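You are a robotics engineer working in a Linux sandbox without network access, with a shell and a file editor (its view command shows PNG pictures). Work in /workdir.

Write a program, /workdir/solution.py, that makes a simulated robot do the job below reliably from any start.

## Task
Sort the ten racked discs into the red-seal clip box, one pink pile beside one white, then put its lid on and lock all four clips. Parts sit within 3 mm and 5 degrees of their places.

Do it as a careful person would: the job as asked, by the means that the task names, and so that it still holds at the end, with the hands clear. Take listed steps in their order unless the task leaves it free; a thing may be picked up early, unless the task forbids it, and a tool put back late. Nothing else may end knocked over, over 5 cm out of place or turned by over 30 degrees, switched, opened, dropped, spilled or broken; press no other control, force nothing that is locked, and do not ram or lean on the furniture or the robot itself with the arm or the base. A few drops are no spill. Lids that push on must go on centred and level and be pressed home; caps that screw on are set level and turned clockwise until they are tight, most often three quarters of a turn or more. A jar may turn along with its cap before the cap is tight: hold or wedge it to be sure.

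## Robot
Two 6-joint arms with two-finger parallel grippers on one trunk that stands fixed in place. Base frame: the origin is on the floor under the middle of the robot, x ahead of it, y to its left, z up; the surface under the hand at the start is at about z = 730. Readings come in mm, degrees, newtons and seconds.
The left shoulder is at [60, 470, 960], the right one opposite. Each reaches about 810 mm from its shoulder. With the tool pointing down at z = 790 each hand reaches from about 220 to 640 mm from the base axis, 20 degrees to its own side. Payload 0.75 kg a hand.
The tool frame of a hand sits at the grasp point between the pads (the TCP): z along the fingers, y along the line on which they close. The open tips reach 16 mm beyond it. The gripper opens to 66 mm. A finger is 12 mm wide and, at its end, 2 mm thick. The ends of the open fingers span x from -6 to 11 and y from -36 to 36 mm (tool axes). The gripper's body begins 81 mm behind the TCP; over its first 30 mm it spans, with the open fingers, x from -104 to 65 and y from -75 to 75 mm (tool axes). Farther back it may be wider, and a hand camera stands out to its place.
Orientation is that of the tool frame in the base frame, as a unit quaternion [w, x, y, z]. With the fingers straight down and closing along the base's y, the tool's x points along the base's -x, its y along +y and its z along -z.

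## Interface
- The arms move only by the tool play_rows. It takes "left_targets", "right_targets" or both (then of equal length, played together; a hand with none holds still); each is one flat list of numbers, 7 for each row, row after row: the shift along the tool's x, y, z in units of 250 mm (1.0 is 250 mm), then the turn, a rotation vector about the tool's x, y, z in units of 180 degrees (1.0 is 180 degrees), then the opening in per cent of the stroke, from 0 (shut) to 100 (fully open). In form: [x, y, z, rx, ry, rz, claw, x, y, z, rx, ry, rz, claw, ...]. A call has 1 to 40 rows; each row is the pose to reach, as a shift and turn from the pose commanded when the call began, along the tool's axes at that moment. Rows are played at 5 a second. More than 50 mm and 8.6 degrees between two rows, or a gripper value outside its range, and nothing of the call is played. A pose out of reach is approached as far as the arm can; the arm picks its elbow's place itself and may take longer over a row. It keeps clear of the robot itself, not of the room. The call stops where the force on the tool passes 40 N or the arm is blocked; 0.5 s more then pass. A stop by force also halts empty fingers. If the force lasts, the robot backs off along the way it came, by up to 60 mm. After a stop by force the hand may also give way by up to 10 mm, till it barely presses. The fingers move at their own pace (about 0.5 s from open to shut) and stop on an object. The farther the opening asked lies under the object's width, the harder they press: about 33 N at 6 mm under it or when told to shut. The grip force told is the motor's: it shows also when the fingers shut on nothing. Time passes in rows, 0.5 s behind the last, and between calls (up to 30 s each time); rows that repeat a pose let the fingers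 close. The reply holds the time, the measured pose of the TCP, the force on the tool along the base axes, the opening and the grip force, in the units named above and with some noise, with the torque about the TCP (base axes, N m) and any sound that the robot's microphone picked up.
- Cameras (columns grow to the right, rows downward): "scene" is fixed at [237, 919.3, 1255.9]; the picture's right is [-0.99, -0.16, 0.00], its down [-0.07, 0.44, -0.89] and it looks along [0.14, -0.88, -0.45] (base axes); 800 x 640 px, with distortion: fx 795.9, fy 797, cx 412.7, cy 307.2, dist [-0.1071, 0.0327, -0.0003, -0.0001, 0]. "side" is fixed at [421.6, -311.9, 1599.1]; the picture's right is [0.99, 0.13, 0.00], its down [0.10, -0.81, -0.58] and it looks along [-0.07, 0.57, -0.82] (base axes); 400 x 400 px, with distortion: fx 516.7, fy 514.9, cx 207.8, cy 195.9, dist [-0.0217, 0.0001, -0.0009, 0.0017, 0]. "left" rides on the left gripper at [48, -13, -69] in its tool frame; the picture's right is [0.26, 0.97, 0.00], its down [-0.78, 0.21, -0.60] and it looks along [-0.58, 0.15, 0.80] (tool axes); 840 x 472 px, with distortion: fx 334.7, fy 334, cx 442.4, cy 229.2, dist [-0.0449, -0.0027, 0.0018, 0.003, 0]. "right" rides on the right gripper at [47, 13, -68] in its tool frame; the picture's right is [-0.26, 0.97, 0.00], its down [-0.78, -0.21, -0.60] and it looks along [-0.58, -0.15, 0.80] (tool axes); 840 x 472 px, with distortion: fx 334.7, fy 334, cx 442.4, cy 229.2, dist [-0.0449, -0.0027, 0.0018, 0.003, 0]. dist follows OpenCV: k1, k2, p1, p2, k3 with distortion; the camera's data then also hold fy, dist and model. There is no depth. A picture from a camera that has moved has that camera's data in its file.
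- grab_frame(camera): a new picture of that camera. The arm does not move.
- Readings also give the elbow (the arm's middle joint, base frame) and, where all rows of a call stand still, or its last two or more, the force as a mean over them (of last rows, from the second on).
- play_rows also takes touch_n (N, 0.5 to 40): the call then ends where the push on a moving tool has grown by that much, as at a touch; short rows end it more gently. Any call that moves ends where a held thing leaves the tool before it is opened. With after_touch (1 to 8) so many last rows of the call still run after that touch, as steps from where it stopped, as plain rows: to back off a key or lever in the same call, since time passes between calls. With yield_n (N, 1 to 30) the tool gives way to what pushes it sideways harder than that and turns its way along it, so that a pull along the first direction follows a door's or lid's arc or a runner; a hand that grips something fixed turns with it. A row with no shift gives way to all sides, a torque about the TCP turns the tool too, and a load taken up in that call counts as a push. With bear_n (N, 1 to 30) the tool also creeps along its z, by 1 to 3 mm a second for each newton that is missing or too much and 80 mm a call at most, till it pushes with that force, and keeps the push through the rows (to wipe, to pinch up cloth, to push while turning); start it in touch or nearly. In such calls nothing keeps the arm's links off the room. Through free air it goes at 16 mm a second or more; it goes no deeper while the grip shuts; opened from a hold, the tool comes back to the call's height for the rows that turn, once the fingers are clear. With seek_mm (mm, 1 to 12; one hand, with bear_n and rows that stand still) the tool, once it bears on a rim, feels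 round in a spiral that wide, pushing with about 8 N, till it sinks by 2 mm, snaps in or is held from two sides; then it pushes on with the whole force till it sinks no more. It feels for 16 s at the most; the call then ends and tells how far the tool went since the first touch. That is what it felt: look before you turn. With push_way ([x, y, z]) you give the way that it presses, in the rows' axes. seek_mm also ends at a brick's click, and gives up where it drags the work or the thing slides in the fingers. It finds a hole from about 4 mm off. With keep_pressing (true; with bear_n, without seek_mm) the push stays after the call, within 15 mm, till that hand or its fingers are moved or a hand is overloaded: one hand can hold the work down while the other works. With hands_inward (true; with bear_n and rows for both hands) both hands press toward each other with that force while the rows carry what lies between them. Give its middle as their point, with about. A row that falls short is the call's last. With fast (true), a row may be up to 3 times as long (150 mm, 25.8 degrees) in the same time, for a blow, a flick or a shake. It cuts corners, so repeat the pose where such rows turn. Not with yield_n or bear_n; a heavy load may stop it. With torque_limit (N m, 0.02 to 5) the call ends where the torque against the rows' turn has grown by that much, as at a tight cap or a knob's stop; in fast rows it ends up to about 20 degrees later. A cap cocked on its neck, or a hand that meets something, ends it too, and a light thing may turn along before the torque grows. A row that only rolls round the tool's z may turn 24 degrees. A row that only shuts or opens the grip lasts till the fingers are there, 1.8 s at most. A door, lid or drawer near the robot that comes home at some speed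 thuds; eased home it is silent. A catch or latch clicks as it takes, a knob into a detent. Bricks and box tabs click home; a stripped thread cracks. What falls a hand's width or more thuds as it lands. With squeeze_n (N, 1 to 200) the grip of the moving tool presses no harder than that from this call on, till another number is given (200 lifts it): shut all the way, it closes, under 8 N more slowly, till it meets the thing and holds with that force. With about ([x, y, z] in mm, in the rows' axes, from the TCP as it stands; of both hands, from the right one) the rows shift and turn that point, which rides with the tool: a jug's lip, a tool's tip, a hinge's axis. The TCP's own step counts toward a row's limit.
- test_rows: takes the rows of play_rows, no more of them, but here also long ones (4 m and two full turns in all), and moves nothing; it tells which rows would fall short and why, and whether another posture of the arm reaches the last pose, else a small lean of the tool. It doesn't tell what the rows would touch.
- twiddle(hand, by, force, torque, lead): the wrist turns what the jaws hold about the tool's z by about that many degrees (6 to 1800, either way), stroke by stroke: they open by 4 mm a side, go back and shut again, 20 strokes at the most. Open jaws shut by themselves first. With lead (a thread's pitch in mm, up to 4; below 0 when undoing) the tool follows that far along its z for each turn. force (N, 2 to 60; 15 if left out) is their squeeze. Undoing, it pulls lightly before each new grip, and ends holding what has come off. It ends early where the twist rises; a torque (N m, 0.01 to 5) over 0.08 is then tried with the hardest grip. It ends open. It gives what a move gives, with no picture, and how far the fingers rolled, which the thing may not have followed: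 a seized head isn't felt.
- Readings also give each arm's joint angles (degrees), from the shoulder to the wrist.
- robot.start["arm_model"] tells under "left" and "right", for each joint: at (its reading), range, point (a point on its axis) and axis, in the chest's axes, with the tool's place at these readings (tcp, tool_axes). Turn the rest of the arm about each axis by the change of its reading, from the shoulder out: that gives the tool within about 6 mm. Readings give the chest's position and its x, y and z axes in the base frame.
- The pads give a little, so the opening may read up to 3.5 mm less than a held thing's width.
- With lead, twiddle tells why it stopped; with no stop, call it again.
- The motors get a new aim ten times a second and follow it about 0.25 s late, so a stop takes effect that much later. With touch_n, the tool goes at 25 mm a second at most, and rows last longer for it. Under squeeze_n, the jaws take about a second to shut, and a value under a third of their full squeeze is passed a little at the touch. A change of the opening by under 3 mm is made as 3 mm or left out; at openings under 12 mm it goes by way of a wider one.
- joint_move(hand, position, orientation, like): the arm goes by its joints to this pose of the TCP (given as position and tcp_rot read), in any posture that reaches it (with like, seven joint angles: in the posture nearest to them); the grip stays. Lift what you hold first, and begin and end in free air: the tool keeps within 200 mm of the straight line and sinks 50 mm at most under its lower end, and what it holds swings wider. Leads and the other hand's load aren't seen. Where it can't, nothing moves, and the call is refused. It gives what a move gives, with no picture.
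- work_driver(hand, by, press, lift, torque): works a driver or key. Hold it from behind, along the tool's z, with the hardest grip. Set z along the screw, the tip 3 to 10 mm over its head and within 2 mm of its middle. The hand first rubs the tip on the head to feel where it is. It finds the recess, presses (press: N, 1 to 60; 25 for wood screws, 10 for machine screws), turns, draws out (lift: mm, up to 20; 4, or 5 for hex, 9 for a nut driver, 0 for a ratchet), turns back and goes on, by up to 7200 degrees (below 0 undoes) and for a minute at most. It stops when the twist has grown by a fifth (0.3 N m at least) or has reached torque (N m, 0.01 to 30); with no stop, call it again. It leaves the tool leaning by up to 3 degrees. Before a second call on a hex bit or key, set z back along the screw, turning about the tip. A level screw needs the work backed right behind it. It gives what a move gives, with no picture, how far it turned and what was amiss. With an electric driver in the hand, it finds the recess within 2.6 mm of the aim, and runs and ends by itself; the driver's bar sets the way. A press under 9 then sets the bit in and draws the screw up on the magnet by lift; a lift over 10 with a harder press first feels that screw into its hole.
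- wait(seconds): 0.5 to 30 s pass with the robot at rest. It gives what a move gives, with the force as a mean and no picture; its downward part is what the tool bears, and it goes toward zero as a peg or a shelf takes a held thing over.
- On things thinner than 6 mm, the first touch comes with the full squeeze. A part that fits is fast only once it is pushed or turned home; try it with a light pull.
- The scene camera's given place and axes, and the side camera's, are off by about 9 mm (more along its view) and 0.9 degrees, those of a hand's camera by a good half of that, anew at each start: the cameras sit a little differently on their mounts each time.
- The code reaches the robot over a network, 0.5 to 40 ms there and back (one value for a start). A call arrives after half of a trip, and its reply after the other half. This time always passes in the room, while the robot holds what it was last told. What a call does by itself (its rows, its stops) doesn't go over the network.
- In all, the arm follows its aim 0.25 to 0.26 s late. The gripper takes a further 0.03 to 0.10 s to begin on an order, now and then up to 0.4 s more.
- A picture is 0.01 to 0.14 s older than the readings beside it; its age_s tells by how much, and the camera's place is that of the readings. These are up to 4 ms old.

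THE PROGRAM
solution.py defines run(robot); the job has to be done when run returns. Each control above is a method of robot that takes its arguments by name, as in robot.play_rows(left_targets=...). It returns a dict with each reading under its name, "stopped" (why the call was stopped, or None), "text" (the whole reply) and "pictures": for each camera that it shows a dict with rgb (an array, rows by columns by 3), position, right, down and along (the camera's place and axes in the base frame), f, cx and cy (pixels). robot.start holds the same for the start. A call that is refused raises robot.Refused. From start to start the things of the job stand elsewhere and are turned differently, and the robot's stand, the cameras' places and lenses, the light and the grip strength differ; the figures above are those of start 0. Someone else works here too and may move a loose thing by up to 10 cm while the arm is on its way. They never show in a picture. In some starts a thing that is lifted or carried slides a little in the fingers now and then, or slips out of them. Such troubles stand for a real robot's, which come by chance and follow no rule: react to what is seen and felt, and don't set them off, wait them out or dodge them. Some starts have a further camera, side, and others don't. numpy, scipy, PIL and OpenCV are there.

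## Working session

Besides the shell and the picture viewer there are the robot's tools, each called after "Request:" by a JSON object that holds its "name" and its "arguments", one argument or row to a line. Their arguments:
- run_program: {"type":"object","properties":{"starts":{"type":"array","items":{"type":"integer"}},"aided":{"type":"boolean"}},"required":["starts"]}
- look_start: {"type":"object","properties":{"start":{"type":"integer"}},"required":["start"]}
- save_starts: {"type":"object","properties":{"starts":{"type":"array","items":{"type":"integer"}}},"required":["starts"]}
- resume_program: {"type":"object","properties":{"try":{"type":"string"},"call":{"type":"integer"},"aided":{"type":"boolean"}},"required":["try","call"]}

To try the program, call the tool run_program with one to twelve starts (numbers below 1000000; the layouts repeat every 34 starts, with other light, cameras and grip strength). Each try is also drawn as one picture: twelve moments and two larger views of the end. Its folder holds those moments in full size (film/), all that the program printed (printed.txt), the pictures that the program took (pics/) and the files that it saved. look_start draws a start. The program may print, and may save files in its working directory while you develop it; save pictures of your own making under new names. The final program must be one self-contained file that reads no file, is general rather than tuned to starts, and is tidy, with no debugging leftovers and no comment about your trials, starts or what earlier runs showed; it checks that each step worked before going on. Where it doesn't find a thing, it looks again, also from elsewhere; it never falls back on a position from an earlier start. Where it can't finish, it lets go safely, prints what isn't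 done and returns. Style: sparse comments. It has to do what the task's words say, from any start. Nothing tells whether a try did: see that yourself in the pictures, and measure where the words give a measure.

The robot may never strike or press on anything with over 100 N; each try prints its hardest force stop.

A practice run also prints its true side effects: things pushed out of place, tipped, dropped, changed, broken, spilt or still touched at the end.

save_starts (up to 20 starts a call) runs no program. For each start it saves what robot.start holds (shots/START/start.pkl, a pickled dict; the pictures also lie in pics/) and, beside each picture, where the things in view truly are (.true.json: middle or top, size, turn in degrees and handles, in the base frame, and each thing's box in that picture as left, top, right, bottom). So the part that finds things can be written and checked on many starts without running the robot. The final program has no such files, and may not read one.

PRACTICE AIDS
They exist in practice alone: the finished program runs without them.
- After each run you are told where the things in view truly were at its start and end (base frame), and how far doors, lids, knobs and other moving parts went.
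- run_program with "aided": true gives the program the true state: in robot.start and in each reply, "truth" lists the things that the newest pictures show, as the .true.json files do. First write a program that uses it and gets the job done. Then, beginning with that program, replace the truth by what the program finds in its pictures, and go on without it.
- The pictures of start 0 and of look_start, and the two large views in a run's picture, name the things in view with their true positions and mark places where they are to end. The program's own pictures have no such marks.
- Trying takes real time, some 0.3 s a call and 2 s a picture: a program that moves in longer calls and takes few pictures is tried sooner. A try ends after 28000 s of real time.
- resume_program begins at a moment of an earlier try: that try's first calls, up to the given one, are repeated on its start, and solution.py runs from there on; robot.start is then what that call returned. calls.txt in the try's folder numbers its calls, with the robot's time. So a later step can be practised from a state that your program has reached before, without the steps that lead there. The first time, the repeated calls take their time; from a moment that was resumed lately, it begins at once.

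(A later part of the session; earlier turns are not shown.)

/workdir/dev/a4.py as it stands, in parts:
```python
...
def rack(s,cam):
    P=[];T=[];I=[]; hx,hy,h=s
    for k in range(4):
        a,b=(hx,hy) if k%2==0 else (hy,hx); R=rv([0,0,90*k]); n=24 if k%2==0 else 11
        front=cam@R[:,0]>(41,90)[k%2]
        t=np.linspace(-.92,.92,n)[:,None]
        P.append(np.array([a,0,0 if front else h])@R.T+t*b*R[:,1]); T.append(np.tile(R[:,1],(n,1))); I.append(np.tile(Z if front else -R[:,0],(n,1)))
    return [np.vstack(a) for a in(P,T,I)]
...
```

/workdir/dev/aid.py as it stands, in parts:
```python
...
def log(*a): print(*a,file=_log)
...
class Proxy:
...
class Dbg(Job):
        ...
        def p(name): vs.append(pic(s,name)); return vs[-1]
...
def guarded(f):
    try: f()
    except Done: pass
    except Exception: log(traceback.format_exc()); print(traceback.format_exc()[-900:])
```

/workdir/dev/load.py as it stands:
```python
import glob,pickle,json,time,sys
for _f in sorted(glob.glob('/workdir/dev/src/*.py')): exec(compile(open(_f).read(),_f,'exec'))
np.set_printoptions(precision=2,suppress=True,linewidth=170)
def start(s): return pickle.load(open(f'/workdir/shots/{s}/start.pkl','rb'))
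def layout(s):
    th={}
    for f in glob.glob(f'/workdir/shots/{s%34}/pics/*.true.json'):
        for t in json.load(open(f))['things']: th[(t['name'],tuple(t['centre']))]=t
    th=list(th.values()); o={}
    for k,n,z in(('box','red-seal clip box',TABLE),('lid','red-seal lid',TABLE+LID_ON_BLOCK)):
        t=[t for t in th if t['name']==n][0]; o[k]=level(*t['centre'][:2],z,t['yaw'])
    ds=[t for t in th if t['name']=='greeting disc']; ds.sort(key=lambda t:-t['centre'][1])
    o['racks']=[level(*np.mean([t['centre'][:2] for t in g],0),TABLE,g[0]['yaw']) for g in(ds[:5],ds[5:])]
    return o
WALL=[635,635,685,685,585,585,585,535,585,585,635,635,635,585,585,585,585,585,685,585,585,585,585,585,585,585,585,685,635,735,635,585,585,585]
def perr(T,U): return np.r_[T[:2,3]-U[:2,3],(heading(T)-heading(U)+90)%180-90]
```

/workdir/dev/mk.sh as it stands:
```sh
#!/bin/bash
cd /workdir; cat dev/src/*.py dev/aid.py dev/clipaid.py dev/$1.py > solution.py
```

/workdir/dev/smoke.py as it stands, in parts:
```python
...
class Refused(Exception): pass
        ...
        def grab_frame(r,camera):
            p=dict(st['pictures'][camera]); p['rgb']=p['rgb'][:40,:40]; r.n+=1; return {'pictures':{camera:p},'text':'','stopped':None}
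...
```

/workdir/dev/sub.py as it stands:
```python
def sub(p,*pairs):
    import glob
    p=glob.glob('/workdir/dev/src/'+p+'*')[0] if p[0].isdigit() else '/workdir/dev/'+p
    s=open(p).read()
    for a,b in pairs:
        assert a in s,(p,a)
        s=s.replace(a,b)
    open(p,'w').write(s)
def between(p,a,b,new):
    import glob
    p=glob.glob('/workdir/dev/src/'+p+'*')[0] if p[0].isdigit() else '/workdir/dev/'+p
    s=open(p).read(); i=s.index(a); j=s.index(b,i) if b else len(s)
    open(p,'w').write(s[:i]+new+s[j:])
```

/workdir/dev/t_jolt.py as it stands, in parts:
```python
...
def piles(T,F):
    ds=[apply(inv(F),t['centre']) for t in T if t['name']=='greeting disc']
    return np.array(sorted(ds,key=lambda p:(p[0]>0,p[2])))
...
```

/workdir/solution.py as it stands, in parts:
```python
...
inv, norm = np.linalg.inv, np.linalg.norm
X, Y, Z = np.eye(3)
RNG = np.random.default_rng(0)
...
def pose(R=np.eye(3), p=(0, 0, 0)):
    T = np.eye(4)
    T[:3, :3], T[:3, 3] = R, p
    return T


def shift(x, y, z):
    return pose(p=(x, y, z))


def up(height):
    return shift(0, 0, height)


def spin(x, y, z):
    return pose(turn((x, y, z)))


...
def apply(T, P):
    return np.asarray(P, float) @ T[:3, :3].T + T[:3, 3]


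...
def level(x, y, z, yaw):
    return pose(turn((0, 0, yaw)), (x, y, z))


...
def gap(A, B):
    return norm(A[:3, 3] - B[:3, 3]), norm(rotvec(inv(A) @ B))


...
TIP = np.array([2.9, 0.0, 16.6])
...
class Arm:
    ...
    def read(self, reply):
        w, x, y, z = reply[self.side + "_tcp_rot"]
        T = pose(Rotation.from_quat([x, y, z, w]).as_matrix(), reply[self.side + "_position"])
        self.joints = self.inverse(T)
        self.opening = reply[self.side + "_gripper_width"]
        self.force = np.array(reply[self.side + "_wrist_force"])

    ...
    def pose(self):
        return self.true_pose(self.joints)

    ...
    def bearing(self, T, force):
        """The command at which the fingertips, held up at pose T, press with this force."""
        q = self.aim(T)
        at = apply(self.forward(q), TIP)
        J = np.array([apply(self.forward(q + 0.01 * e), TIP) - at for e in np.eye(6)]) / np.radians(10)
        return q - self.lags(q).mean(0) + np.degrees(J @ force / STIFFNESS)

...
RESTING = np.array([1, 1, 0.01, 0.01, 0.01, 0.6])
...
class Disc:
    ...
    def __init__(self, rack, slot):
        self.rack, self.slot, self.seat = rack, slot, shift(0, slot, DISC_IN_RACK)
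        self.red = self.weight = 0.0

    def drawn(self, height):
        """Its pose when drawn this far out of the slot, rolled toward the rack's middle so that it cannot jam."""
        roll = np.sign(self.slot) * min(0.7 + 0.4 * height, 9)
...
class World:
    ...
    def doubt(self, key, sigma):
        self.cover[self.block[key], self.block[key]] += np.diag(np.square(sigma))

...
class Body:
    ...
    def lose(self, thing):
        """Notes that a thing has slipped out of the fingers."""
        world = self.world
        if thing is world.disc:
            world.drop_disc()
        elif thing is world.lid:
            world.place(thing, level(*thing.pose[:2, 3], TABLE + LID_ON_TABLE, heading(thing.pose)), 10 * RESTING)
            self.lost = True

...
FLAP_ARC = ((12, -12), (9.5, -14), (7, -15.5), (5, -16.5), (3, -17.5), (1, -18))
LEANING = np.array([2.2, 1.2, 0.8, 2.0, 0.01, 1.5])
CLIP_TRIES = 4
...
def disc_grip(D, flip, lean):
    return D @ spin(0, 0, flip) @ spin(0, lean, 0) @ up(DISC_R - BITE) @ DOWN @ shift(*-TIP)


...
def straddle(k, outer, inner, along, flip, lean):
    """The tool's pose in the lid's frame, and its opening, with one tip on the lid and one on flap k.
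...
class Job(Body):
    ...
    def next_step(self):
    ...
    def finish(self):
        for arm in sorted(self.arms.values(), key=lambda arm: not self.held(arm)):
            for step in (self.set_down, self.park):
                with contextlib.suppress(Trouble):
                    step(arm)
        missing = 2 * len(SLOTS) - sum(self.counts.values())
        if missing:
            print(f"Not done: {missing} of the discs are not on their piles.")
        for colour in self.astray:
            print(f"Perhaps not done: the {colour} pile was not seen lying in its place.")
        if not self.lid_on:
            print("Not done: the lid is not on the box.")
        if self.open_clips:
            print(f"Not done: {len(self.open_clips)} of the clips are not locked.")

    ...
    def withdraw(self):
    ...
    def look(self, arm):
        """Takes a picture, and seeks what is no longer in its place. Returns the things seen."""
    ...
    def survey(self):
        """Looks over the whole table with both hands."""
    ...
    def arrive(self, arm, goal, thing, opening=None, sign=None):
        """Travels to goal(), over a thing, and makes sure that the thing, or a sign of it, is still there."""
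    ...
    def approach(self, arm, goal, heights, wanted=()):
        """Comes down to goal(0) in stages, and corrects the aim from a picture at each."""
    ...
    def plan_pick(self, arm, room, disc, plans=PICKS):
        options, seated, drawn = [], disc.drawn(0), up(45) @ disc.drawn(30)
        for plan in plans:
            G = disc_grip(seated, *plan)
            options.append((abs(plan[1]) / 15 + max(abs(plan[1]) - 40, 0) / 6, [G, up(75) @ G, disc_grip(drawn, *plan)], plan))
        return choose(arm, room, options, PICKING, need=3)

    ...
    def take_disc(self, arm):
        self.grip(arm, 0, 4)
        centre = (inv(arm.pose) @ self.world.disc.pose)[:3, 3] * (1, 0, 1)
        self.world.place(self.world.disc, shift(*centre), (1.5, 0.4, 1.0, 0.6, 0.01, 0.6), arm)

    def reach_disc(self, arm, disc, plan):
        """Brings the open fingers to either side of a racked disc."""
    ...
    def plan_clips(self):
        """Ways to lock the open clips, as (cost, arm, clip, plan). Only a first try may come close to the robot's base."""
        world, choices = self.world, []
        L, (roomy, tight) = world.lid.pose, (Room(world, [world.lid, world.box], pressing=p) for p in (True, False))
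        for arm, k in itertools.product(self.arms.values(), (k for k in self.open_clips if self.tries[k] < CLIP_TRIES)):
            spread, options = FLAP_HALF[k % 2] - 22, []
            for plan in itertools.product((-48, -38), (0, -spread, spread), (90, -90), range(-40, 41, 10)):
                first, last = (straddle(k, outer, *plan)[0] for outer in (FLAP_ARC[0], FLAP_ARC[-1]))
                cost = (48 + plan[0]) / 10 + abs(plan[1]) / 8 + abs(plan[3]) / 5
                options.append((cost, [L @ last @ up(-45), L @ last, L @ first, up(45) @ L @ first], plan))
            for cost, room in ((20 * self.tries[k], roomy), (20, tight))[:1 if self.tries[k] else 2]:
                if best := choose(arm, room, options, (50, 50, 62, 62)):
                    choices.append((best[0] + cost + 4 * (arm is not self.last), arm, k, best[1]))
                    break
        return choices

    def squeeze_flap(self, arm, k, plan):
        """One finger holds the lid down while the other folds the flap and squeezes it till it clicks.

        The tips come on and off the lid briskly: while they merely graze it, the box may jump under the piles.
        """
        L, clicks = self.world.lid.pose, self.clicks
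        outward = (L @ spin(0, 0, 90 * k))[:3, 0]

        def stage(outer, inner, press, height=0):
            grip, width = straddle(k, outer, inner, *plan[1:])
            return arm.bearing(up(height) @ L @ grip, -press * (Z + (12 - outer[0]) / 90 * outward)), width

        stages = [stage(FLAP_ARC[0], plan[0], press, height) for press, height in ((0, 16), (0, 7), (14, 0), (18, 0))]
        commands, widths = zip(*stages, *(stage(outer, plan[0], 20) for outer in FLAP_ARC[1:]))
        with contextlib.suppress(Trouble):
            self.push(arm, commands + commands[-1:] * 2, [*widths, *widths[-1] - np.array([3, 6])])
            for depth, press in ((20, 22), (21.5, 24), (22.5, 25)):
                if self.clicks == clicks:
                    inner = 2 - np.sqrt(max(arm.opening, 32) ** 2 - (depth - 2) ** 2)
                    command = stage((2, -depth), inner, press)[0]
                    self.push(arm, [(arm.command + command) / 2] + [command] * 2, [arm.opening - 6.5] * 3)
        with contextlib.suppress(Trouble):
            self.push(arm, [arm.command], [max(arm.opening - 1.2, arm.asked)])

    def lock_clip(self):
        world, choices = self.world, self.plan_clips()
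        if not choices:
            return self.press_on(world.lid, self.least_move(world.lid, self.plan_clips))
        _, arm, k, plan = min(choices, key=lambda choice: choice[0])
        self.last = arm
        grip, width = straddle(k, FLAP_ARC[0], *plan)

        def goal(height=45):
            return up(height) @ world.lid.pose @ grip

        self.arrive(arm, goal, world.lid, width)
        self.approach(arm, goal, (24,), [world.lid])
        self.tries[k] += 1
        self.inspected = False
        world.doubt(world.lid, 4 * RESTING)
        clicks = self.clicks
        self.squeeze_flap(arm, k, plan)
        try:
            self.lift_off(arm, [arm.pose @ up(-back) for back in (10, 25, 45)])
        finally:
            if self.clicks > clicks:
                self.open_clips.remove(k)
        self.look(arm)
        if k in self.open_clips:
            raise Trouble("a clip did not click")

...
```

View /workdir/dev/m.png

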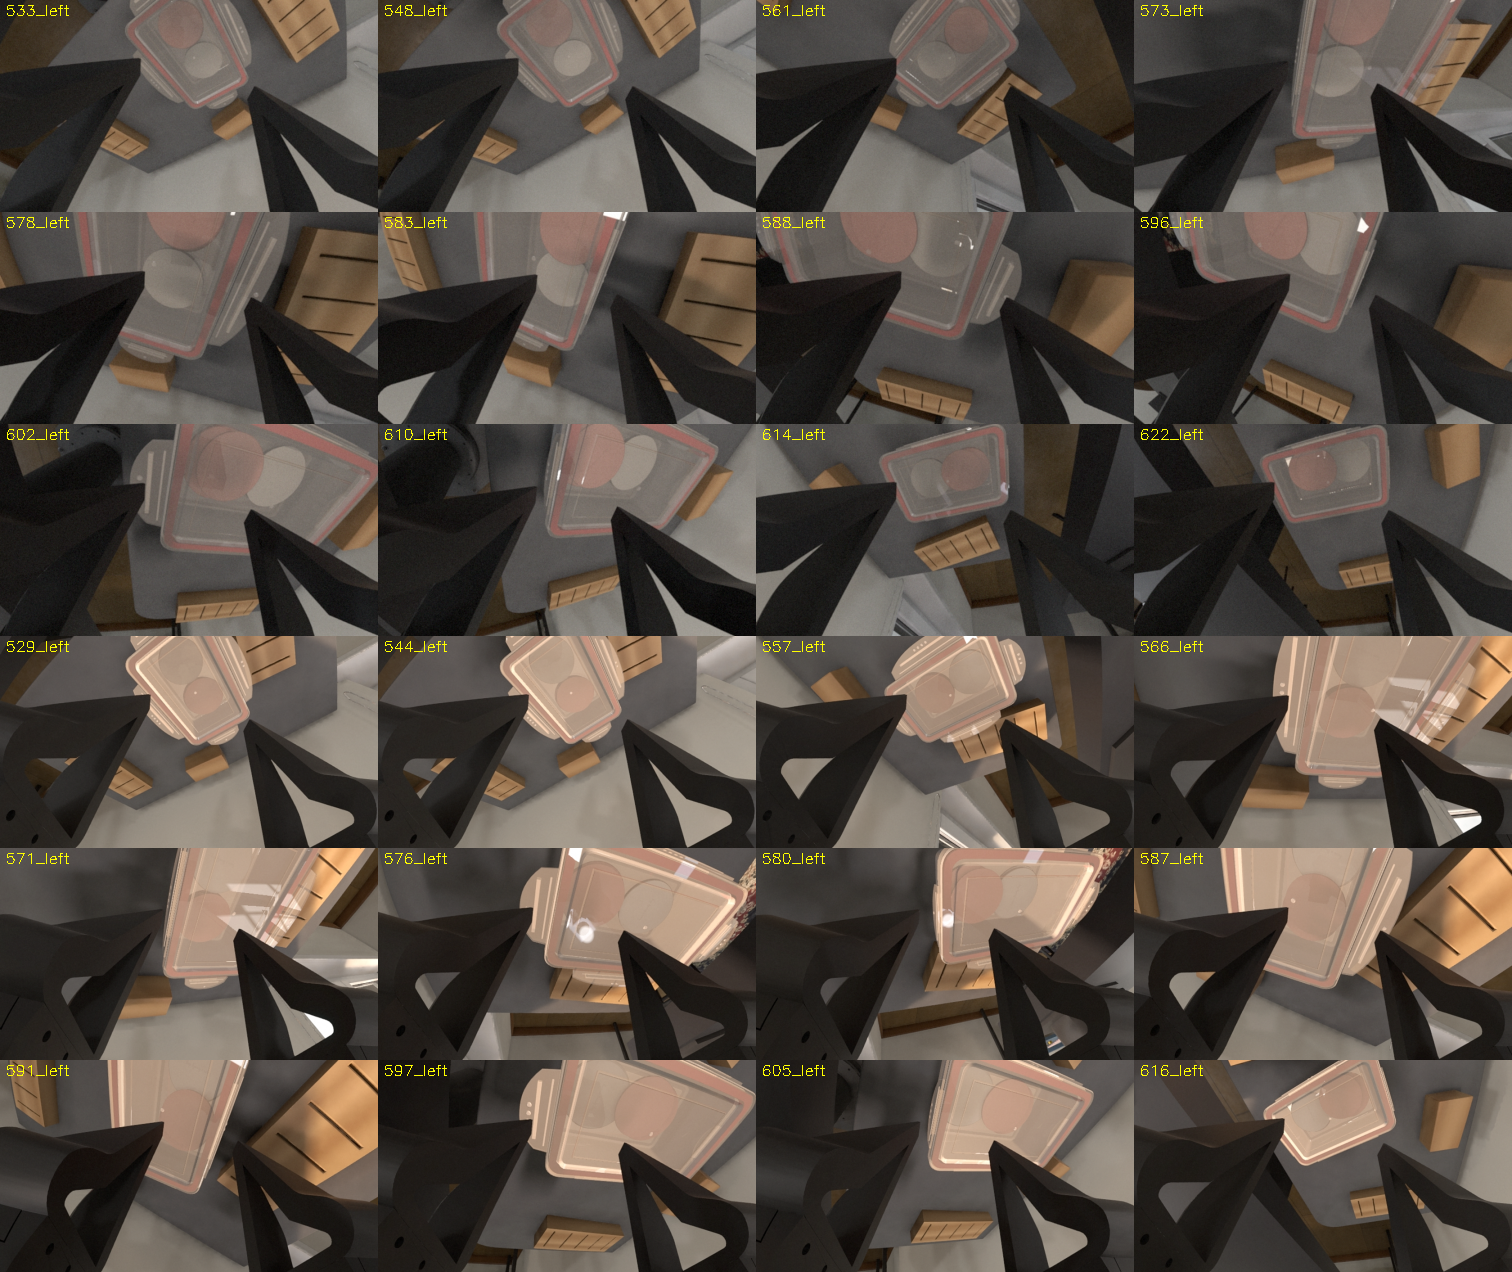

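```bash
cd /workdir; cat > /tmp/e.py <<'E'
exec(open('/workdir/dev/sub.py').read())
sub('30',("        self.red = self.weight = 0.0\n\n    def drawn","        self.red = self.weight = 0.0\n        self.tried = []\n\n    def drawn"))
sub('60',
("""        for plan in plans:
            G = disc_grip(seated, *plan)
            options.append((abs(plan[1]) / 15 + max(abs(plan[1]) - 40, 0) / 6, [G, up(75) @ G, disc_grip(drawn, *plan)], plan))
""","""        for flip, lean in plans:
            G = disc_grip(seated, flip, lean)
            # Leaning backward, the hand's camera looks out over the rack.
            cost = abs(lean) / 15 + max(abs(lean) - 40, 0) / 6 + max(-30 - lean, 0) / 2
            cost += 15 * disc.tried.count((arm, flip))
            options.append((cost, [G, up(75) @ G, disc_grip(drawn, flip, lean)], (flip, lean)))
"""),
("""        world = self.world
        self.reach_disc(arm, disc, plan)
        self.take_disc(arm)
""","""        world = self.world
        disc.tried.append((arm, plan[0]))
        self.reach_disc(arm, disc, plan)
        self.take_disc(arm)
"""),
("""                first, last = (straddle(k, outer, *plan)[0] for outer in (FLAP_ARC[0], FLAP_ARC[-1]))
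""","""                first, last, off = (L @ straddle(k, outer, *plan)[0] for outer in (FLAP_ARC[0], FLAP_ARC[-1], FLAP_LEFT))
"""),
("[L @ last @ up(-45), L @ last, L @ first, up(45) @ L @ first]","[up(45) @ off, off, last, first, up(45) @ first]"),
("(50, 50, 62, 62)","(50, 50, 50, 62, 62)"),
("LEANING = np","FLAP_LEFT = 4, -4\nLEANING = np"),
("""        \"\"\"One finger holds the lid down while the other folds the flap and squeezes it till it clicks.

        The tips come on and off the lid briskly: while they merely graze it, the box may jump under the piles.
        \"\"\"
""","""        \"\"\"One finger holds the lid down while the other folds the flap and squeezes it till it clicks.\"\"\"
"""),
("""        with contextlib.suppress(Trouble):
            self.push(arm, [arm.command], [max(arm.opening - 1.2, arm.asked)])
""","""
    def leave_flap(self, arm, k):
        \"\"\"Rolls the outer finger up off the flap while the inner one still keeps the box from jumping.\"\"\"
        F = self.world.lid.pose @ spin(0, 0, 90 * k)
        with contextlib.suppress(Trouble):
            self.push(arm, [arm.command], [max(arm.opening - 1.2, arm.asked)])
            inner, outer = sorted(apply(inv(F) @ arm.pose, TIP + np.outer((-0.5, 0.5), arm.opening * Y)), key=X.dot)
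            slope, pivot = np.degrees(np.arctan2(inner[2] - outer[2], outer[0] - inner[0])), F @ shift(*inner)
            if arm.in_step:
                poses = [pivot @ spin(0, angle, 0) @ inv(pivot) @ arm.pose for angle in np.linspace(0, 2 - slope, 7)]
                self.push(arm, [arm.bearing(T, -16 * Z) for T in poses], [arm.asked] * len(poses))
        self.lift_off(arm, [shift(*height * (Z + 0.3 * F[:3, 0])) @ arm.pose for height in (10, 25, 45)])
"""),
("            self.lift_off(arm, [arm.pose @ up(-back) for back in (10, 25, 45)])\n","            self.leave_flap(arm, k)\n"),
)
E
python3 /tmp/e.py
cat > dev/p14.py <<'E'
class P(Dbg):
    most=99
    def save(s,name): pass
    def report(s,*a): pass
    def state(j):
        r=j.robot; keep=r.reply; r.grab_frame(camera='scene'); T=list(r.things)
        def get(T):
            B=[t for t in T if t['name']=='red-seal clip box']
            if B:
                B=B[0]; F=level(*B['centre'],B['yaw']); ds=[p for p in (apply(inv(F),t['centre']) for t in T if t['name']=='greeting disc') if abs(p[0])<70 and abs(p[1])<45]
                if len(ds)>=2: return F,np.array(sorted(ds,key=lambda p:(p[0]>0,p[2])))[:,:2],B['tilt']
        o=get(T)
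        if not o: r.grab_frame(camera=j.last.side); o=get(T+[t for t in r.things if t not in T])
        r.reply=keep; return o
    def note(j,what):
        a=j.last; rep=j.robot.reply; K=j.world.lid.pose@spin(0,0,90*j.k); G=inv(K)@a.pose; i,o=sorted(apply(G,TIP+np.outer((-.5,.5),a.opening*Y)),key=X.dot)
        now=j.state(); s=f"{what} o{a.opening:.1f} g{rep[a.side+'_grasp_force']:.0f} f{norm(a.force):.0f} z{i[2]:.0f},{o[2]:.0f}"
        if now and j.prev and len(now[1])==len(j.prev[1]): d,an=gap(j.prev[0],now[0]); s+=f' d{d:.0f} a{an:.0f} t{now[2]:.0f} s{norm(now[1]-j.prev[1],axis=1).max():.1f}'
        j.prev=now; j.line.append(s)
    k=None
    def squeeze_flap(j,arm,k,plan):
        j.k=k; j.line=[]; j.prev=j.state(); j.real=k in j.open_clips; c=j.clicks
        if not j.real: j.clicks+=1000; j.hack=True
        super().squeeze_flap(arm,k,plan); j.note('SQ'); j.plan=plan
    def push(j,arm,*a):
        super().push(arm,*a)
        if getattr(j,'hack',0): j.clicks+=1; j.hack=False
    def lift_off(j,arm,poses):
        if j.k is not None: j.note('ROLL')
        super().lift_off(arm,poses)
        if j.k is not None: j.note('OFF'); log('J','real' if j.real else 'locked',arm.side[0],j.k,*np.round(j.plan),'|',' | '.join(j.line)); j.k=None
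def probe(robot):
    j=P(Proxy(robot)); w=j.world
    def go(f):
        try: f()
        except Trouble as e: log('TROUBLE',e); j.withdraw()
    for _ in range(30):
        if sum(j.counts.values())>=2: break
        go(j.next_step())
    for _ in range(20):
        if j.lid_on and not j.open_clips: break
        go(j.survey if j.lost else j.lay_lid if isinstance(w.lid.parent,Arm) else j.lock_clip if j.lid_on else j.seat_lid if j.lid_laid or j.snaps else j.pick_lid)
    home=w.lid.pose[:3,3].copy()
    for visit in range(VISITS):
        j.open_clips={0,1,2,3}; j.tries=[0]*4; ch=[c for c in j.plan_clips() if c[0]<20]; j.open_clips=set()
        if not ch: break
        _,arm,k,plan=min(ch,key=lambda c:c[0]/2+RNG.uniform(0,8)-(w.lid.pose[:3,3]-home)@(w.lid.pose@spin(0,0,90*c[2]))[:3,0]); j.last=arm
        grip,width=straddle(k,FLAP_ARC[0],*plan); goal=lambda h=45: up(h)@w.lid.pose@grip
        try:
            j.arrive(arm,goal,w.lid,width); j.approach(arm,goal,(24,),[w.lid])
            w.doubt(w.lid,4*RESTING); j.squeeze_flap(arm,k,plan); j.leave_flap(arm,k); j.look(arm)
        except Trouble as e: log('TROUBLE',e); j.withdraw()
        go(lambda: j.lost and j.survey())
VISITS=4
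def run(robot):
    guarded(lambda:probe(robot))
E
cat dev/src/*.py > solution.py; python3 dev/smoke.py 0 2>&1 | tail -3; dev/mk.sh p14
```

```text
0 calls 480 t=498 cpu=8 {'pink': 6, 'white': 4} True [] []
```

Request:
{"name": "run_program", "arguments": {
  "starts": [180,185,175,157,170,164],
  "aided": true
}}

```text
start 180: the program ran to its end; ended at 432 s after 334 calls; force stops 0; side effects: none; picture: runs/112_start180/film.png
truly, at the start (base frame, mm): red-seal clip box middle [360.0, 212.0, 760.0], turned 177.0 degrees; greeting disc middle [325.0, 360.0, 775.0], turned -78.0 degrees; greeting disc middle [360.0, 368.0, 775.0], turned -78.0 degrees; greeting disc middle [395.0, 375.0, 775.0], turned -78.0 degrees; greeting disc middle [431.0, 383.0, 775.0], turned -78.0 degrees; greeting disc middle [466.0, 390.0, 775.0], turned -78.0 degrees; greeting disc middle [343.0, -79.0, 775.0], turned -87.0 degrees; greeting disc middle [379.0, -77.0, 775.0], turned -87.0 degrees; greeting disc middle [415.0, -75.0, 775.0], turned -87.0 degrees; greeting disc middle [450.0, -73.0, 775.0], turned -87.0 degrees; greeting disc middle [486.0, -70.0, 775.0], turned -87.0 degrees; red-seal lid middle [555.0, 190.0, 776.0], turned -76.0 degrees; disc rack middle [415.0, -75.0, 744.0], turned -87.0 degrees; red lid four-dot clip middle [492.0, 175.0, 780.0], turned to 0.0 degrees (shut 90.0, open 0.0); red lid one-dot clip middle [577.0, 101.0, 780.0], turned to 0.0 degrees (shut 90.0, open 0.0); disc rack middle [395.0, 375.0, 744.0], turned -78.0 degrees
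truly, at the end (base frame, mm): red-seal clip box middle [354.0, 213.0, 760.0], turned 177.0 degrees; greeting disc middle [324.0, 360.0, 775.0], turned -78.0 degrees; greeting disc middle [389.0, 213.0, 733.0], turned -100.0 degrees; greeting disc middle [319.0, 215.0, 733.0], turned -85.0 degrees; greeting disc middle [429.0, 382.0, 775.0], turned -78.0 degrees; greeting disc middle [465.0, 390.0, 775.0], turned -78.0 degrees; greeting disc middle [343.0, -79.0, 775.0], turned -87.0 degrees; greeting disc middle [379.0, -77.0, 775.0], turned -87.0 degrees; greeting disc middle [415.0, -75.0, 775.0], turned -87.0 degrees; greeting disc middle [450.0, -73.0, 775.0], turned -87.0 degrees; greeting disc middle [486.0, -70.0, 775.0], turned -87.0 degrees; red-seal lid middle [354.0, 213.0, 792.0], turned -3.0 degrees; red lid two-dot clip middle [356.0, 268.0, 785.0], turned to 90.0 degrees (shut 90.0, open 0.0); red lid one-dot clip middle [437.0, 209.0, 785.0], turned to 90.0 degrees (shut 90.0, open 0.0); red lid three-dot clip middle [271.0, 216.0, 785.0], turned to 90.0 degrees (shut 90.0, open 0.0); red lid four-dot clip middle [352.0, 157.0, 785.0], turned to 90.0 degrees (shut 90.0, open 0.0)
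truly, parts that move: red lid four-dot clip turns from 90 (shut) to 0 (open) degrees: 0 at the start, 0 to 90 on the way, 90 at the end; red lid one-dot clip turns from 90 (shut) to 0 (open) degrees: 0 at the start, 0 to 90 on the way, 90 at the end; red lid three-dot clip turns from 90 (shut) to 0 (open) degrees: 0 at the start, 0 to 90 on the way, 90 at the end; red lid two-dot clip turns from 90 (shut) to 0 (open) degrees: 0 at the start, 0 to 90 on the way, 90 at the end

start 185: the program ran to its end; ended at 447 s after 325 calls; force stops 0; side effects: none; picture: runs/112_start185/film.png
truly, at the start (base frame, mm): red-seal clip box middle [336.0, 266.0, 760.0], turned 180.0 degrees; greeting disc middle [237.0, 403.0, 775.0], turned -97.0 degrees; greeting disc middle [272.0, 399.0, 775.0], turned -97.0 degrees; greeting disc middle [308.0, 395.0, 775.0], turned -97.0 degrees; greeting disc middle [344.0, 390.0, 775.0], turned -97.0 degrees; greeting disc middle [380.0, 386.0, 775.0], turned -97.0 degrees; greeting disc middle [331.0, -4.0, 775.0], turned -91.0 degrees; greeting disc middle [367.0, -5.0, 775.0], turned -91.0 degrees; greeting disc middle [403.0, -5.0, 775.0], turned -91.0 degrees; greeting disc middle [439.0, -6.0, 775.0], turned -91.0 degrees; greeting disc middle [475.0, -7.0, 775.0], turned -91.0 degrees; red-seal lid middle [512.0, 190.0, 776.0], turned -94.0 degrees; disc rack middle [403.0, -5.0, 744.0], turned -91.0 degrees; disc rack middle [308.0, 395.0, 744.0], turned -97.0 degrees; red lid four-dot clip middle [447.0, 195.0, 780.0], turned to 0.0 degrees (shut 90.0, open 0.0); red lid one-dot clip middle [505.0, 98.0, 780.0], turned to 0.0 degrees (shut 90.0, open 0.0)
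truly, at the end (base frame, mm): red-seal clip box middle [327.0, 268.0, 760.0], turned 180.0 degrees; greeting disc middle [236.0, 404.0, 775.0], turned -97.0 degrees; greeting disc middle [293.0, 267.0, 733.0], turned -83.0 degrees; greeting disc middle [363.0, 265.0, 733.0], turned -99.0 degrees; greeting disc middle [343.0, 391.0, 775.0], turned -97.0 degrees; greeting disc middle [379.0, 386.0, 775.0], turned -97.0 degrees; greeting disc middle [331.0, -4.0, 775.0], turned -91.0 degrees; greeting disc middle [367.0, -5.0, 775.0], turned -91.0 degrees; greeting disc middle [403.0, -5.0, 775.0], turned -91.0 degrees; greeting disc middle [439.0, -6.0, 775.0], turned -91.0 degrees; greeting disc middle [475.0, -7.0, 775.0], turned -91.0 degrees; red-seal lid middle [327.0, 268.0, 792.0], turned 0.0 degrees; red lid two-dot clip middle [327.0, 323.0, 785.0], turned to 90.0 degrees (shut 90.0, open 0.0); red lid one-dot clip middle [410.0, 267.0, 785.0], turned to 90.0 degrees (shut 90.0, open 0.0); red lid three-dot clip middle [244.0, 268.0, 785.0], turned to 90.0 degrees (shut 90.0, open 0.0); red lid four-dot clip middle [327.0, 212.0, 785.0], turned to 90.0 degrees (shut 90.0, open 0.0)
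truly, parts that move: red lid four-dot clip turns from 90 (shut) to 0 (open) degrees: 0 at the start, 0 to 90 on the way, 90 at the end; red lid one-dot clip turns from 90 (shut) to 0 (open) degrees: 0 at the start, 0 to 90 on the way, 90 at the end; red lid three-dot clip turns from 90 (shut) to 0 (open) degrees: 0 at the start, 0 to 90 on the way, 90 at the end; red lid two-dot clip turns from 90 (shut) to 0 (open) degrees: 0 at the start, 0 to 90 on the way, 90 at the end

start 175: the program ran to its end; ended at 723 s after 433 calls; force stops 1, the hardest at 196 N; side effects: none; picture: runs/112_start175/film.png
truly, at the start (base frame, mm): red-seal clip box middle [328.0, 109.0, 760.0], turned -126.0 degrees; greeting disc middle [238.0, 319.0, 775.0], turned -83.0 degrees; greeting disc middle [274.0, 323.0, 775.0], turned -83.0 degrees; greeting disc middle [310.0, 328.0, 775.0], turned -83.0 degrees; greeting disc middle [345.0, 332.0, 775.0], turned -83.0 degrees; greeting disc middle [381.0, 337.0, 775.0], turned -83.0 degrees; greeting disc middle [268.0, -64.0, 775.0], turned -82.0 degrees; greeting disc middle [304.0, -60.0, 775.0], turned -82.0 degrees; greeting disc middle [339.0, -55.0, 775.0], turned -82.0 degrees; greeting disc middle [375.0, -50.0, 775.0], turned -82.0 degrees; greeting disc middle [411.0, -45.0, 775.0], turned -82.0 degrees; red-seal lid middle [499.0, 141.0, 776.0], turned -84.0 degrees; disc rack middle [339.0, -55.0, 744.0], turned -82.0 degrees; red lid one-dot clip middle [509.0, 49.0, 780.0], turned to 0.0 degrees (shut 90.0, open 0.0); red lid four-dot clip middle [435.0, 135.0, 780.0], turned to 0.0 degrees (shut 90.0, open 0.0); disc rack middle [310.0, 328.0, 744.0], turned -83.0 degrees
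truly, at the end (base frame, mm): red-seal clip box middle [383.0, 44.0, 782.0], turned -152.0 degrees; greeting disc middle [238.0, 319.0, 775.0], turned -83.0 degrees; greeting disc middle [274.0, 323.0, 775.0], turned -83.0 degrees; greeting disc middle [401.0, 62.0, 760.0], turned 160.0 degrees; greeting disc middle [345.0, 332.0, 775.0], turned -83.0 degrees; greeting disc middle [381.0, 337.0, 775.0], turned -83.0 degrees; greeting disc middle [268.0, -65.0, 775.0], turned -82.0 degrees; greeting disc middle [304.0, -60.0, 775.0], turned -82.0 degrees; greeting disc middle [352.0, 36.0, 760.0], turned 137.0 degrees; greeting disc middle [375.0, -50.0, 775.0], turned -82.0 degrees; greeting disc middle [411.0, -46.0, 775.0], turned -82.0 degrees; red-seal lid middle [368.0, 71.0, 790.0], turned -152.0 degrees; red lid two-dot clip middle [379.0, 52.0, 841.0], turned to 90.0 degrees (shut 90.0, open 0.0); red lid one-dot clip middle [299.0, 26.0, 788.0], turned to 90.0 degrees (shut 90.0, open 0.0); disc rack middle [340.0, -56.0, 744.0], turned -82.0 degrees; red lid three-dot clip middle [444.0, 104.0, 788.0], turned to 90.0 degrees (shut 90.0, open 0.0)
truly, parts that move: red lid one-dot clip turns from 90 (shut) to 0 (open) degrees: 0 at the start, 0 to 90 on the way, 90 at the end; red lid four-dot clip turns from 90 (shut) to 0 (open) degrees: 0 at the start, 0 to 90 on the way, 90 at the end; red lid three-dot clip turns from 90 (shut) to 0 (open) degrees: 0 at the start, 0 to 90 on the way, 90 at the end; red lid two-dot clip turns from 90 (shut) to 0 (open) degrees: 0 at the start, 0 to 90 on the way, 90 at the end

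start 157: the program ran to its end; ended at 412 s after 301 calls; force stops 0; side effects: none; picture: runs/112_start157/film.png
truly, at the start (base frame, mm): red-seal clip box middle [311.0, 50.0, 760.0], turned 148.0 degrees; greeting disc middle [349.0, 252.0, 775.0], turned -111.0 degrees; greeting disc middle [382.0, 239.0, 775.0], turned -111.0 degrees; greeting disc middle [416.0, 226.0, 775.0], turned -111.0 degrees; greeting disc middle [449.0, 212.0, 775.0], turned -111.0 degrees; greeting disc middle [483.0, 199.0, 775.0], turned -111.0 degrees; greeting disc middle [339.0, -179.0, 775.0], turned -64.0 degrees; greeting disc middle [371.0, -163.0, 775.0], turned -64.0 degrees; greeting disc middle [404.0, -147.0, 775.0], turned -64.0 degrees; greeting disc middle [436.0, -131.0, 775.0], turned -64.0 degrees; greeting disc middle [468.0, -115.0, 775.0], turned -64.0 degrees; red-seal lid middle [489.0, 40.0, 776.0], turned -91.0 degrees; red lid three-dot clip middle [491.0, 133.0, 780.0], turned to 0.0 degrees (shut 90.0, open 0.0); disc rack middle [416.0, 226.0, 744.0], turned -111.0 degrees; red lid four-dot clip middle [424.0, 42.0, 780.0], turned to 0.0 degrees (shut 90.0, open 0.0); disc rack middle [404.0, -147.0, 744.0], turned -64.0 degrees
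truly, at the end (base frame, mm): red-seal clip box middle [306.0, 52.0, 760.0], turned 147.0 degrees; greeting disc middle [348.0, 252.0, 775.0], turned -111.0 degrees; greeting disc middle [381.0, 239.0, 775.0], turned -111.0 degrees; greeting disc middle [276.0, 72.0, 733.0], turned -115.0 degrees; greeting disc middle [448.0, 213.0, 775.0], turned -111.0 degrees; greeting disc middle [334.0, 33.0, 733.0], turned -128.0 degrees; greeting disc middle [339.0, -179.0, 775.0], turned -64.0 degrees; greeting disc middle [371.0, -163.0, 775.0], turned -64.0 degrees; greeting disc middle [404.0, -147.0, 775.0], turned -64.0 degrees; greeting disc middle [436.0, -131.0, 775.0], turned -64.0 degrees; greeting disc middle [468.0, -115.0, 775.0], turned -64.0 degrees; red-seal lid middle [306.0, 52.0, 792.0], turned 147.0 degrees; red lid four-dot clip middle [336.0, 98.0, 785.0], turned to 90.0 degrees (shut 90.0, open 0.0); red lid three-dot clip middle [375.0, 7.0, 785.0], turned to 90.0 degrees (shut 90.0, open 0.0); red lid one-dot clip middle [236.0, 97.0, 785.0], turned to 90.0 degrees (shut 90.0, open 0.0); red lid two-dot clip middle [276.0, 6.0, 785.0], turned to 90.0 degrees (shut 90.0, open 0.0)
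truly, parts that move: red lid three-dot clip turns from 90 (shut) to 0 (open) degrees: 0 at the start, 0 to 90 on the way, 90 at the end; red lid four-dot clip turns from 90 (shut) to 0 (open) degrees: 0 at the start, 0 to 90 on the way, 90 at the end; red lid one-dot clip turns from 90 (shut) to 0 (open) degrees: 0 at the start, 0 to 90 on the way, 90 at the end; red lid two-dot clip turns from 90 (shut) to 0 (open) degrees: 0 at the start, 0 to 90 on the way, 90 at the end

start 170: the program ran to its end; ended at 360 s after 292 calls; force stops 0; side effects: none; picture: runs/112_start170/film.png
truly, at the start (base frame, mm): red-seal clip box middle [394.0, 158.0, 760.0], turned -133.0 degrees; greeting disc middle [428.0, 398.0, 775.0], turned -115.0 degrees; greeting disc middle [461.0, 383.0, 775.0], turned -115.0 degrees; greeting disc middle [494.0, 368.0, 775.0], turned -115.0 degrees; greeting disc middle [526.0, 353.0, 775.0], turned -115.0 degrees; greeting disc middle [559.0, 338.0, 775.0], turned -115.0 degrees; greeting disc middle [327.0, -4.0, 775.0], turned -90.0 degrees; greeting disc middle [363.0, -4.0, 775.0], turned -90.0 degrees; greeting disc middle [399.0, -4.0, 775.0], turned -90.0 degrees; greeting disc middle [435.0, -5.0, 775.0], turned -90.0 degrees; greeting disc middle [471.0, -5.0, 775.0], turned -90.0 degrees; red-seal lid middle [564.0, 180.0, 776.0], turned -96.0 degrees; disc rack middle [399.0, -4.0, 744.0], turned -90.0 degrees; disc rack middle [494.0, 368.0, 744.0], turned -115.0 degrees; red lid three-dot clip middle [574.0, 272.0, 780.0], turned to 0.0 degrees (shut 90.0, open 0.0); red lid four-dot clip middle [500.0, 187.0, 780.0], turned to 0.0 degrees (shut 90.0, open 0.0)
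truly, at the end (base frame, mm): red-seal clip box middle [387.0, 163.0, 760.0], turned -132.0 degrees; greeting disc middle [429.0, 397.0, 775.0], turned -114.0 degrees; greeting disc middle [364.0, 137.0, 733.0], turned 129.0 degrees; greeting disc middle [411.0, 189.0, 733.0], turned 147.0 degrees; greeting disc middle [528.0, 353.0, 775.0], turned -114.0 degrees; greeting disc middle [561.0, 339.0, 775.0], turned -114.0 degrees; greeting disc middle [327.0, -4.0, 775.0], turned -90.0 degrees; greeting disc middle [363.0, -4.0, 775.0], turned -90.0 degrees; greeting disc middle [399.0, -4.0, 775.0], turned -90.0 degrees; greeting disc middle [435.0, -5.0, 775.0], turned -90.0 degrees; greeting disc middle [471.0, -5.0, 775.0], turned -90.0 degrees; red-seal lid middle [387.0, 163.0, 792.0], turned -132.0 degrees; red lid three-dot clip middle [442.0, 224.0, 785.0], turned to 90.0 degrees (shut 90.0, open 0.0); red lid two-dot clip middle [427.0, 126.0, 785.0], turned to 90.0 degrees (shut 90.0, open 0.0); red lid four-dot clip middle [346.0, 200.0, 785.0], turned to 90.0 degrees (shut 90.0, open 0.0); lid block middle [564.0, 180.0, 752.0], turned -96.0 degrees
truly, parts that move: red lid three-dot clip turns from 90 (shut) to 0 (open) degrees: 0 at the start, 0 to 90 on the way, 90 at the end; red lid four-dot clip turns from 90 (shut) to 0 (open) degrees: 0 at the start, 0 to 90 on the way, 90 at the end; red lid one-dot clip turns from 90 (shut) to 0 (open) degrees: 0 at the start, 0 to 90 on the way, 90 at the end; red lid two-dot clip turns from 90 (shut) to 0 (open) degrees: 0 at the start, 0 to 90 on the way, 90 at the end

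start 164: the program ran to its end; ended at 451 s after 336 calls; force stops 0; side effects: none; picture: runs/112_start164/film.png
truly, at the start (base frame, mm): red-seal clip box middle [362.0, -11.0, 760.0], turned 8.0 degrees; greeting disc middle [383.0, 224.0, 775.0], turned -99.0 degrees; greeting disc middle [418.0, 219.0, 775.0], turned -99.0 degrees; greeting disc middle [454.0, 213.0, 775.0], turned -99.0 degrees; greeting disc middle [489.0, 207.0, 775.0], turned -99.0 degrees; greeting disc middle [525.0, 201.0, 775.0], turned -99.0 degrees; greeting disc middle [295.0, -157.0, 775.0], turned -101.0 degrees; greeting disc middle [330.0, -164.0, 775.0], turned -101.0 degrees; greeting disc middle [365.0, -171.0, 775.0], turned -101.0 degrees; greeting disc middle [401.0, -178.0, 775.0], turned -101.0 degrees; greeting disc middle [436.0, -185.0, 775.0], turned -101.0 degrees; red-seal lid middle [530.0, 26.0, 776.0], turned -91.0 degrees; disc rack middle [365.0, -171.0, 744.0], turned -101.0 degrees; red lid one-dot clip middle [528.0, -66.0, 780.0], turned to 0.0 degrees (shut 90.0, open 0.0); red lid four-dot clip middle [465.0, 27.0, 780.0], turned to 0.0 degrees (shut 90.0, open 0.0); red lid three-dot clip middle [531.0, 119.0, 780.0], turned to 0.0 degrees (shut 90.0, open 0.0)
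truly, at the end (base frame, mm): red-seal clip box middle [353.0, -8.0, 760.0], turned 8.0 degrees; greeting disc middle [384.0, 224.0, 775.0], turned -99.0 degrees; greeting disc middle [419.0, 218.0, 775.0], turned -99.0 degrees; greeting disc middle [388.0, -4.0, 733.0], turned -88.0 degrees; greeting disc middle [490.0, 207.0, 775.0], turned -99.0 degrees; greeting disc middle [319.0, -14.0, 733.0], turned 91.0 degrees; greeting disc middle [295.0, -157.0, 775.0], turned -101.0 degrees; greeting disc middle [330.0, -164.0, 775.0], turned -101.0 degrees; greeting disc middle [365.0, -171.0, 775.0], turned -101.0 degrees; greeting disc middle [401.0, -178.0, 775.0], turned -101.0 degrees; greeting disc middle [436.0, -185.0, 775.0], turned -101.0 degrees; red-seal lid middle [353.0, -8.0, 792.0], turned -172.0 degrees; red lid three-dot clip middle [434.0, 4.0, 785.0], turned to 90.0 degrees (shut 90.0, open 0.0); red lid four-dot clip middle [345.0, 46.0, 785.0], turned to 90.0 degrees (shut 90.0, open 0.0); red lid two-dot clip middle [361.0, -63.0, 785.0], turned to 90.0 degrees (shut 90.0, open 0.0); lid block middle [530.0, 26.0, 752.0], turned -91.0 degrees
truly, parts that move: red lid one-dot clip turns from 90 (shut) to 0 (open) degrees: 0 at the start, 0 to 90 on the way, 90 at the end; red lid four-dot clip turns from 90 (shut) to 0 (open) degrees: 0 at the start, 0 to 90 on the way, 90 at the end; red lid three-dot clip turns from 90 (shut) to 0 (open) degrees: 0 at the start, 0 to 90 on the way, 90 at the end; red lid two-dot clip turns from 90 (shut) to 0 (open) degrees: 0 at the start, 0 to 90 on the way, 90 at the end
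```

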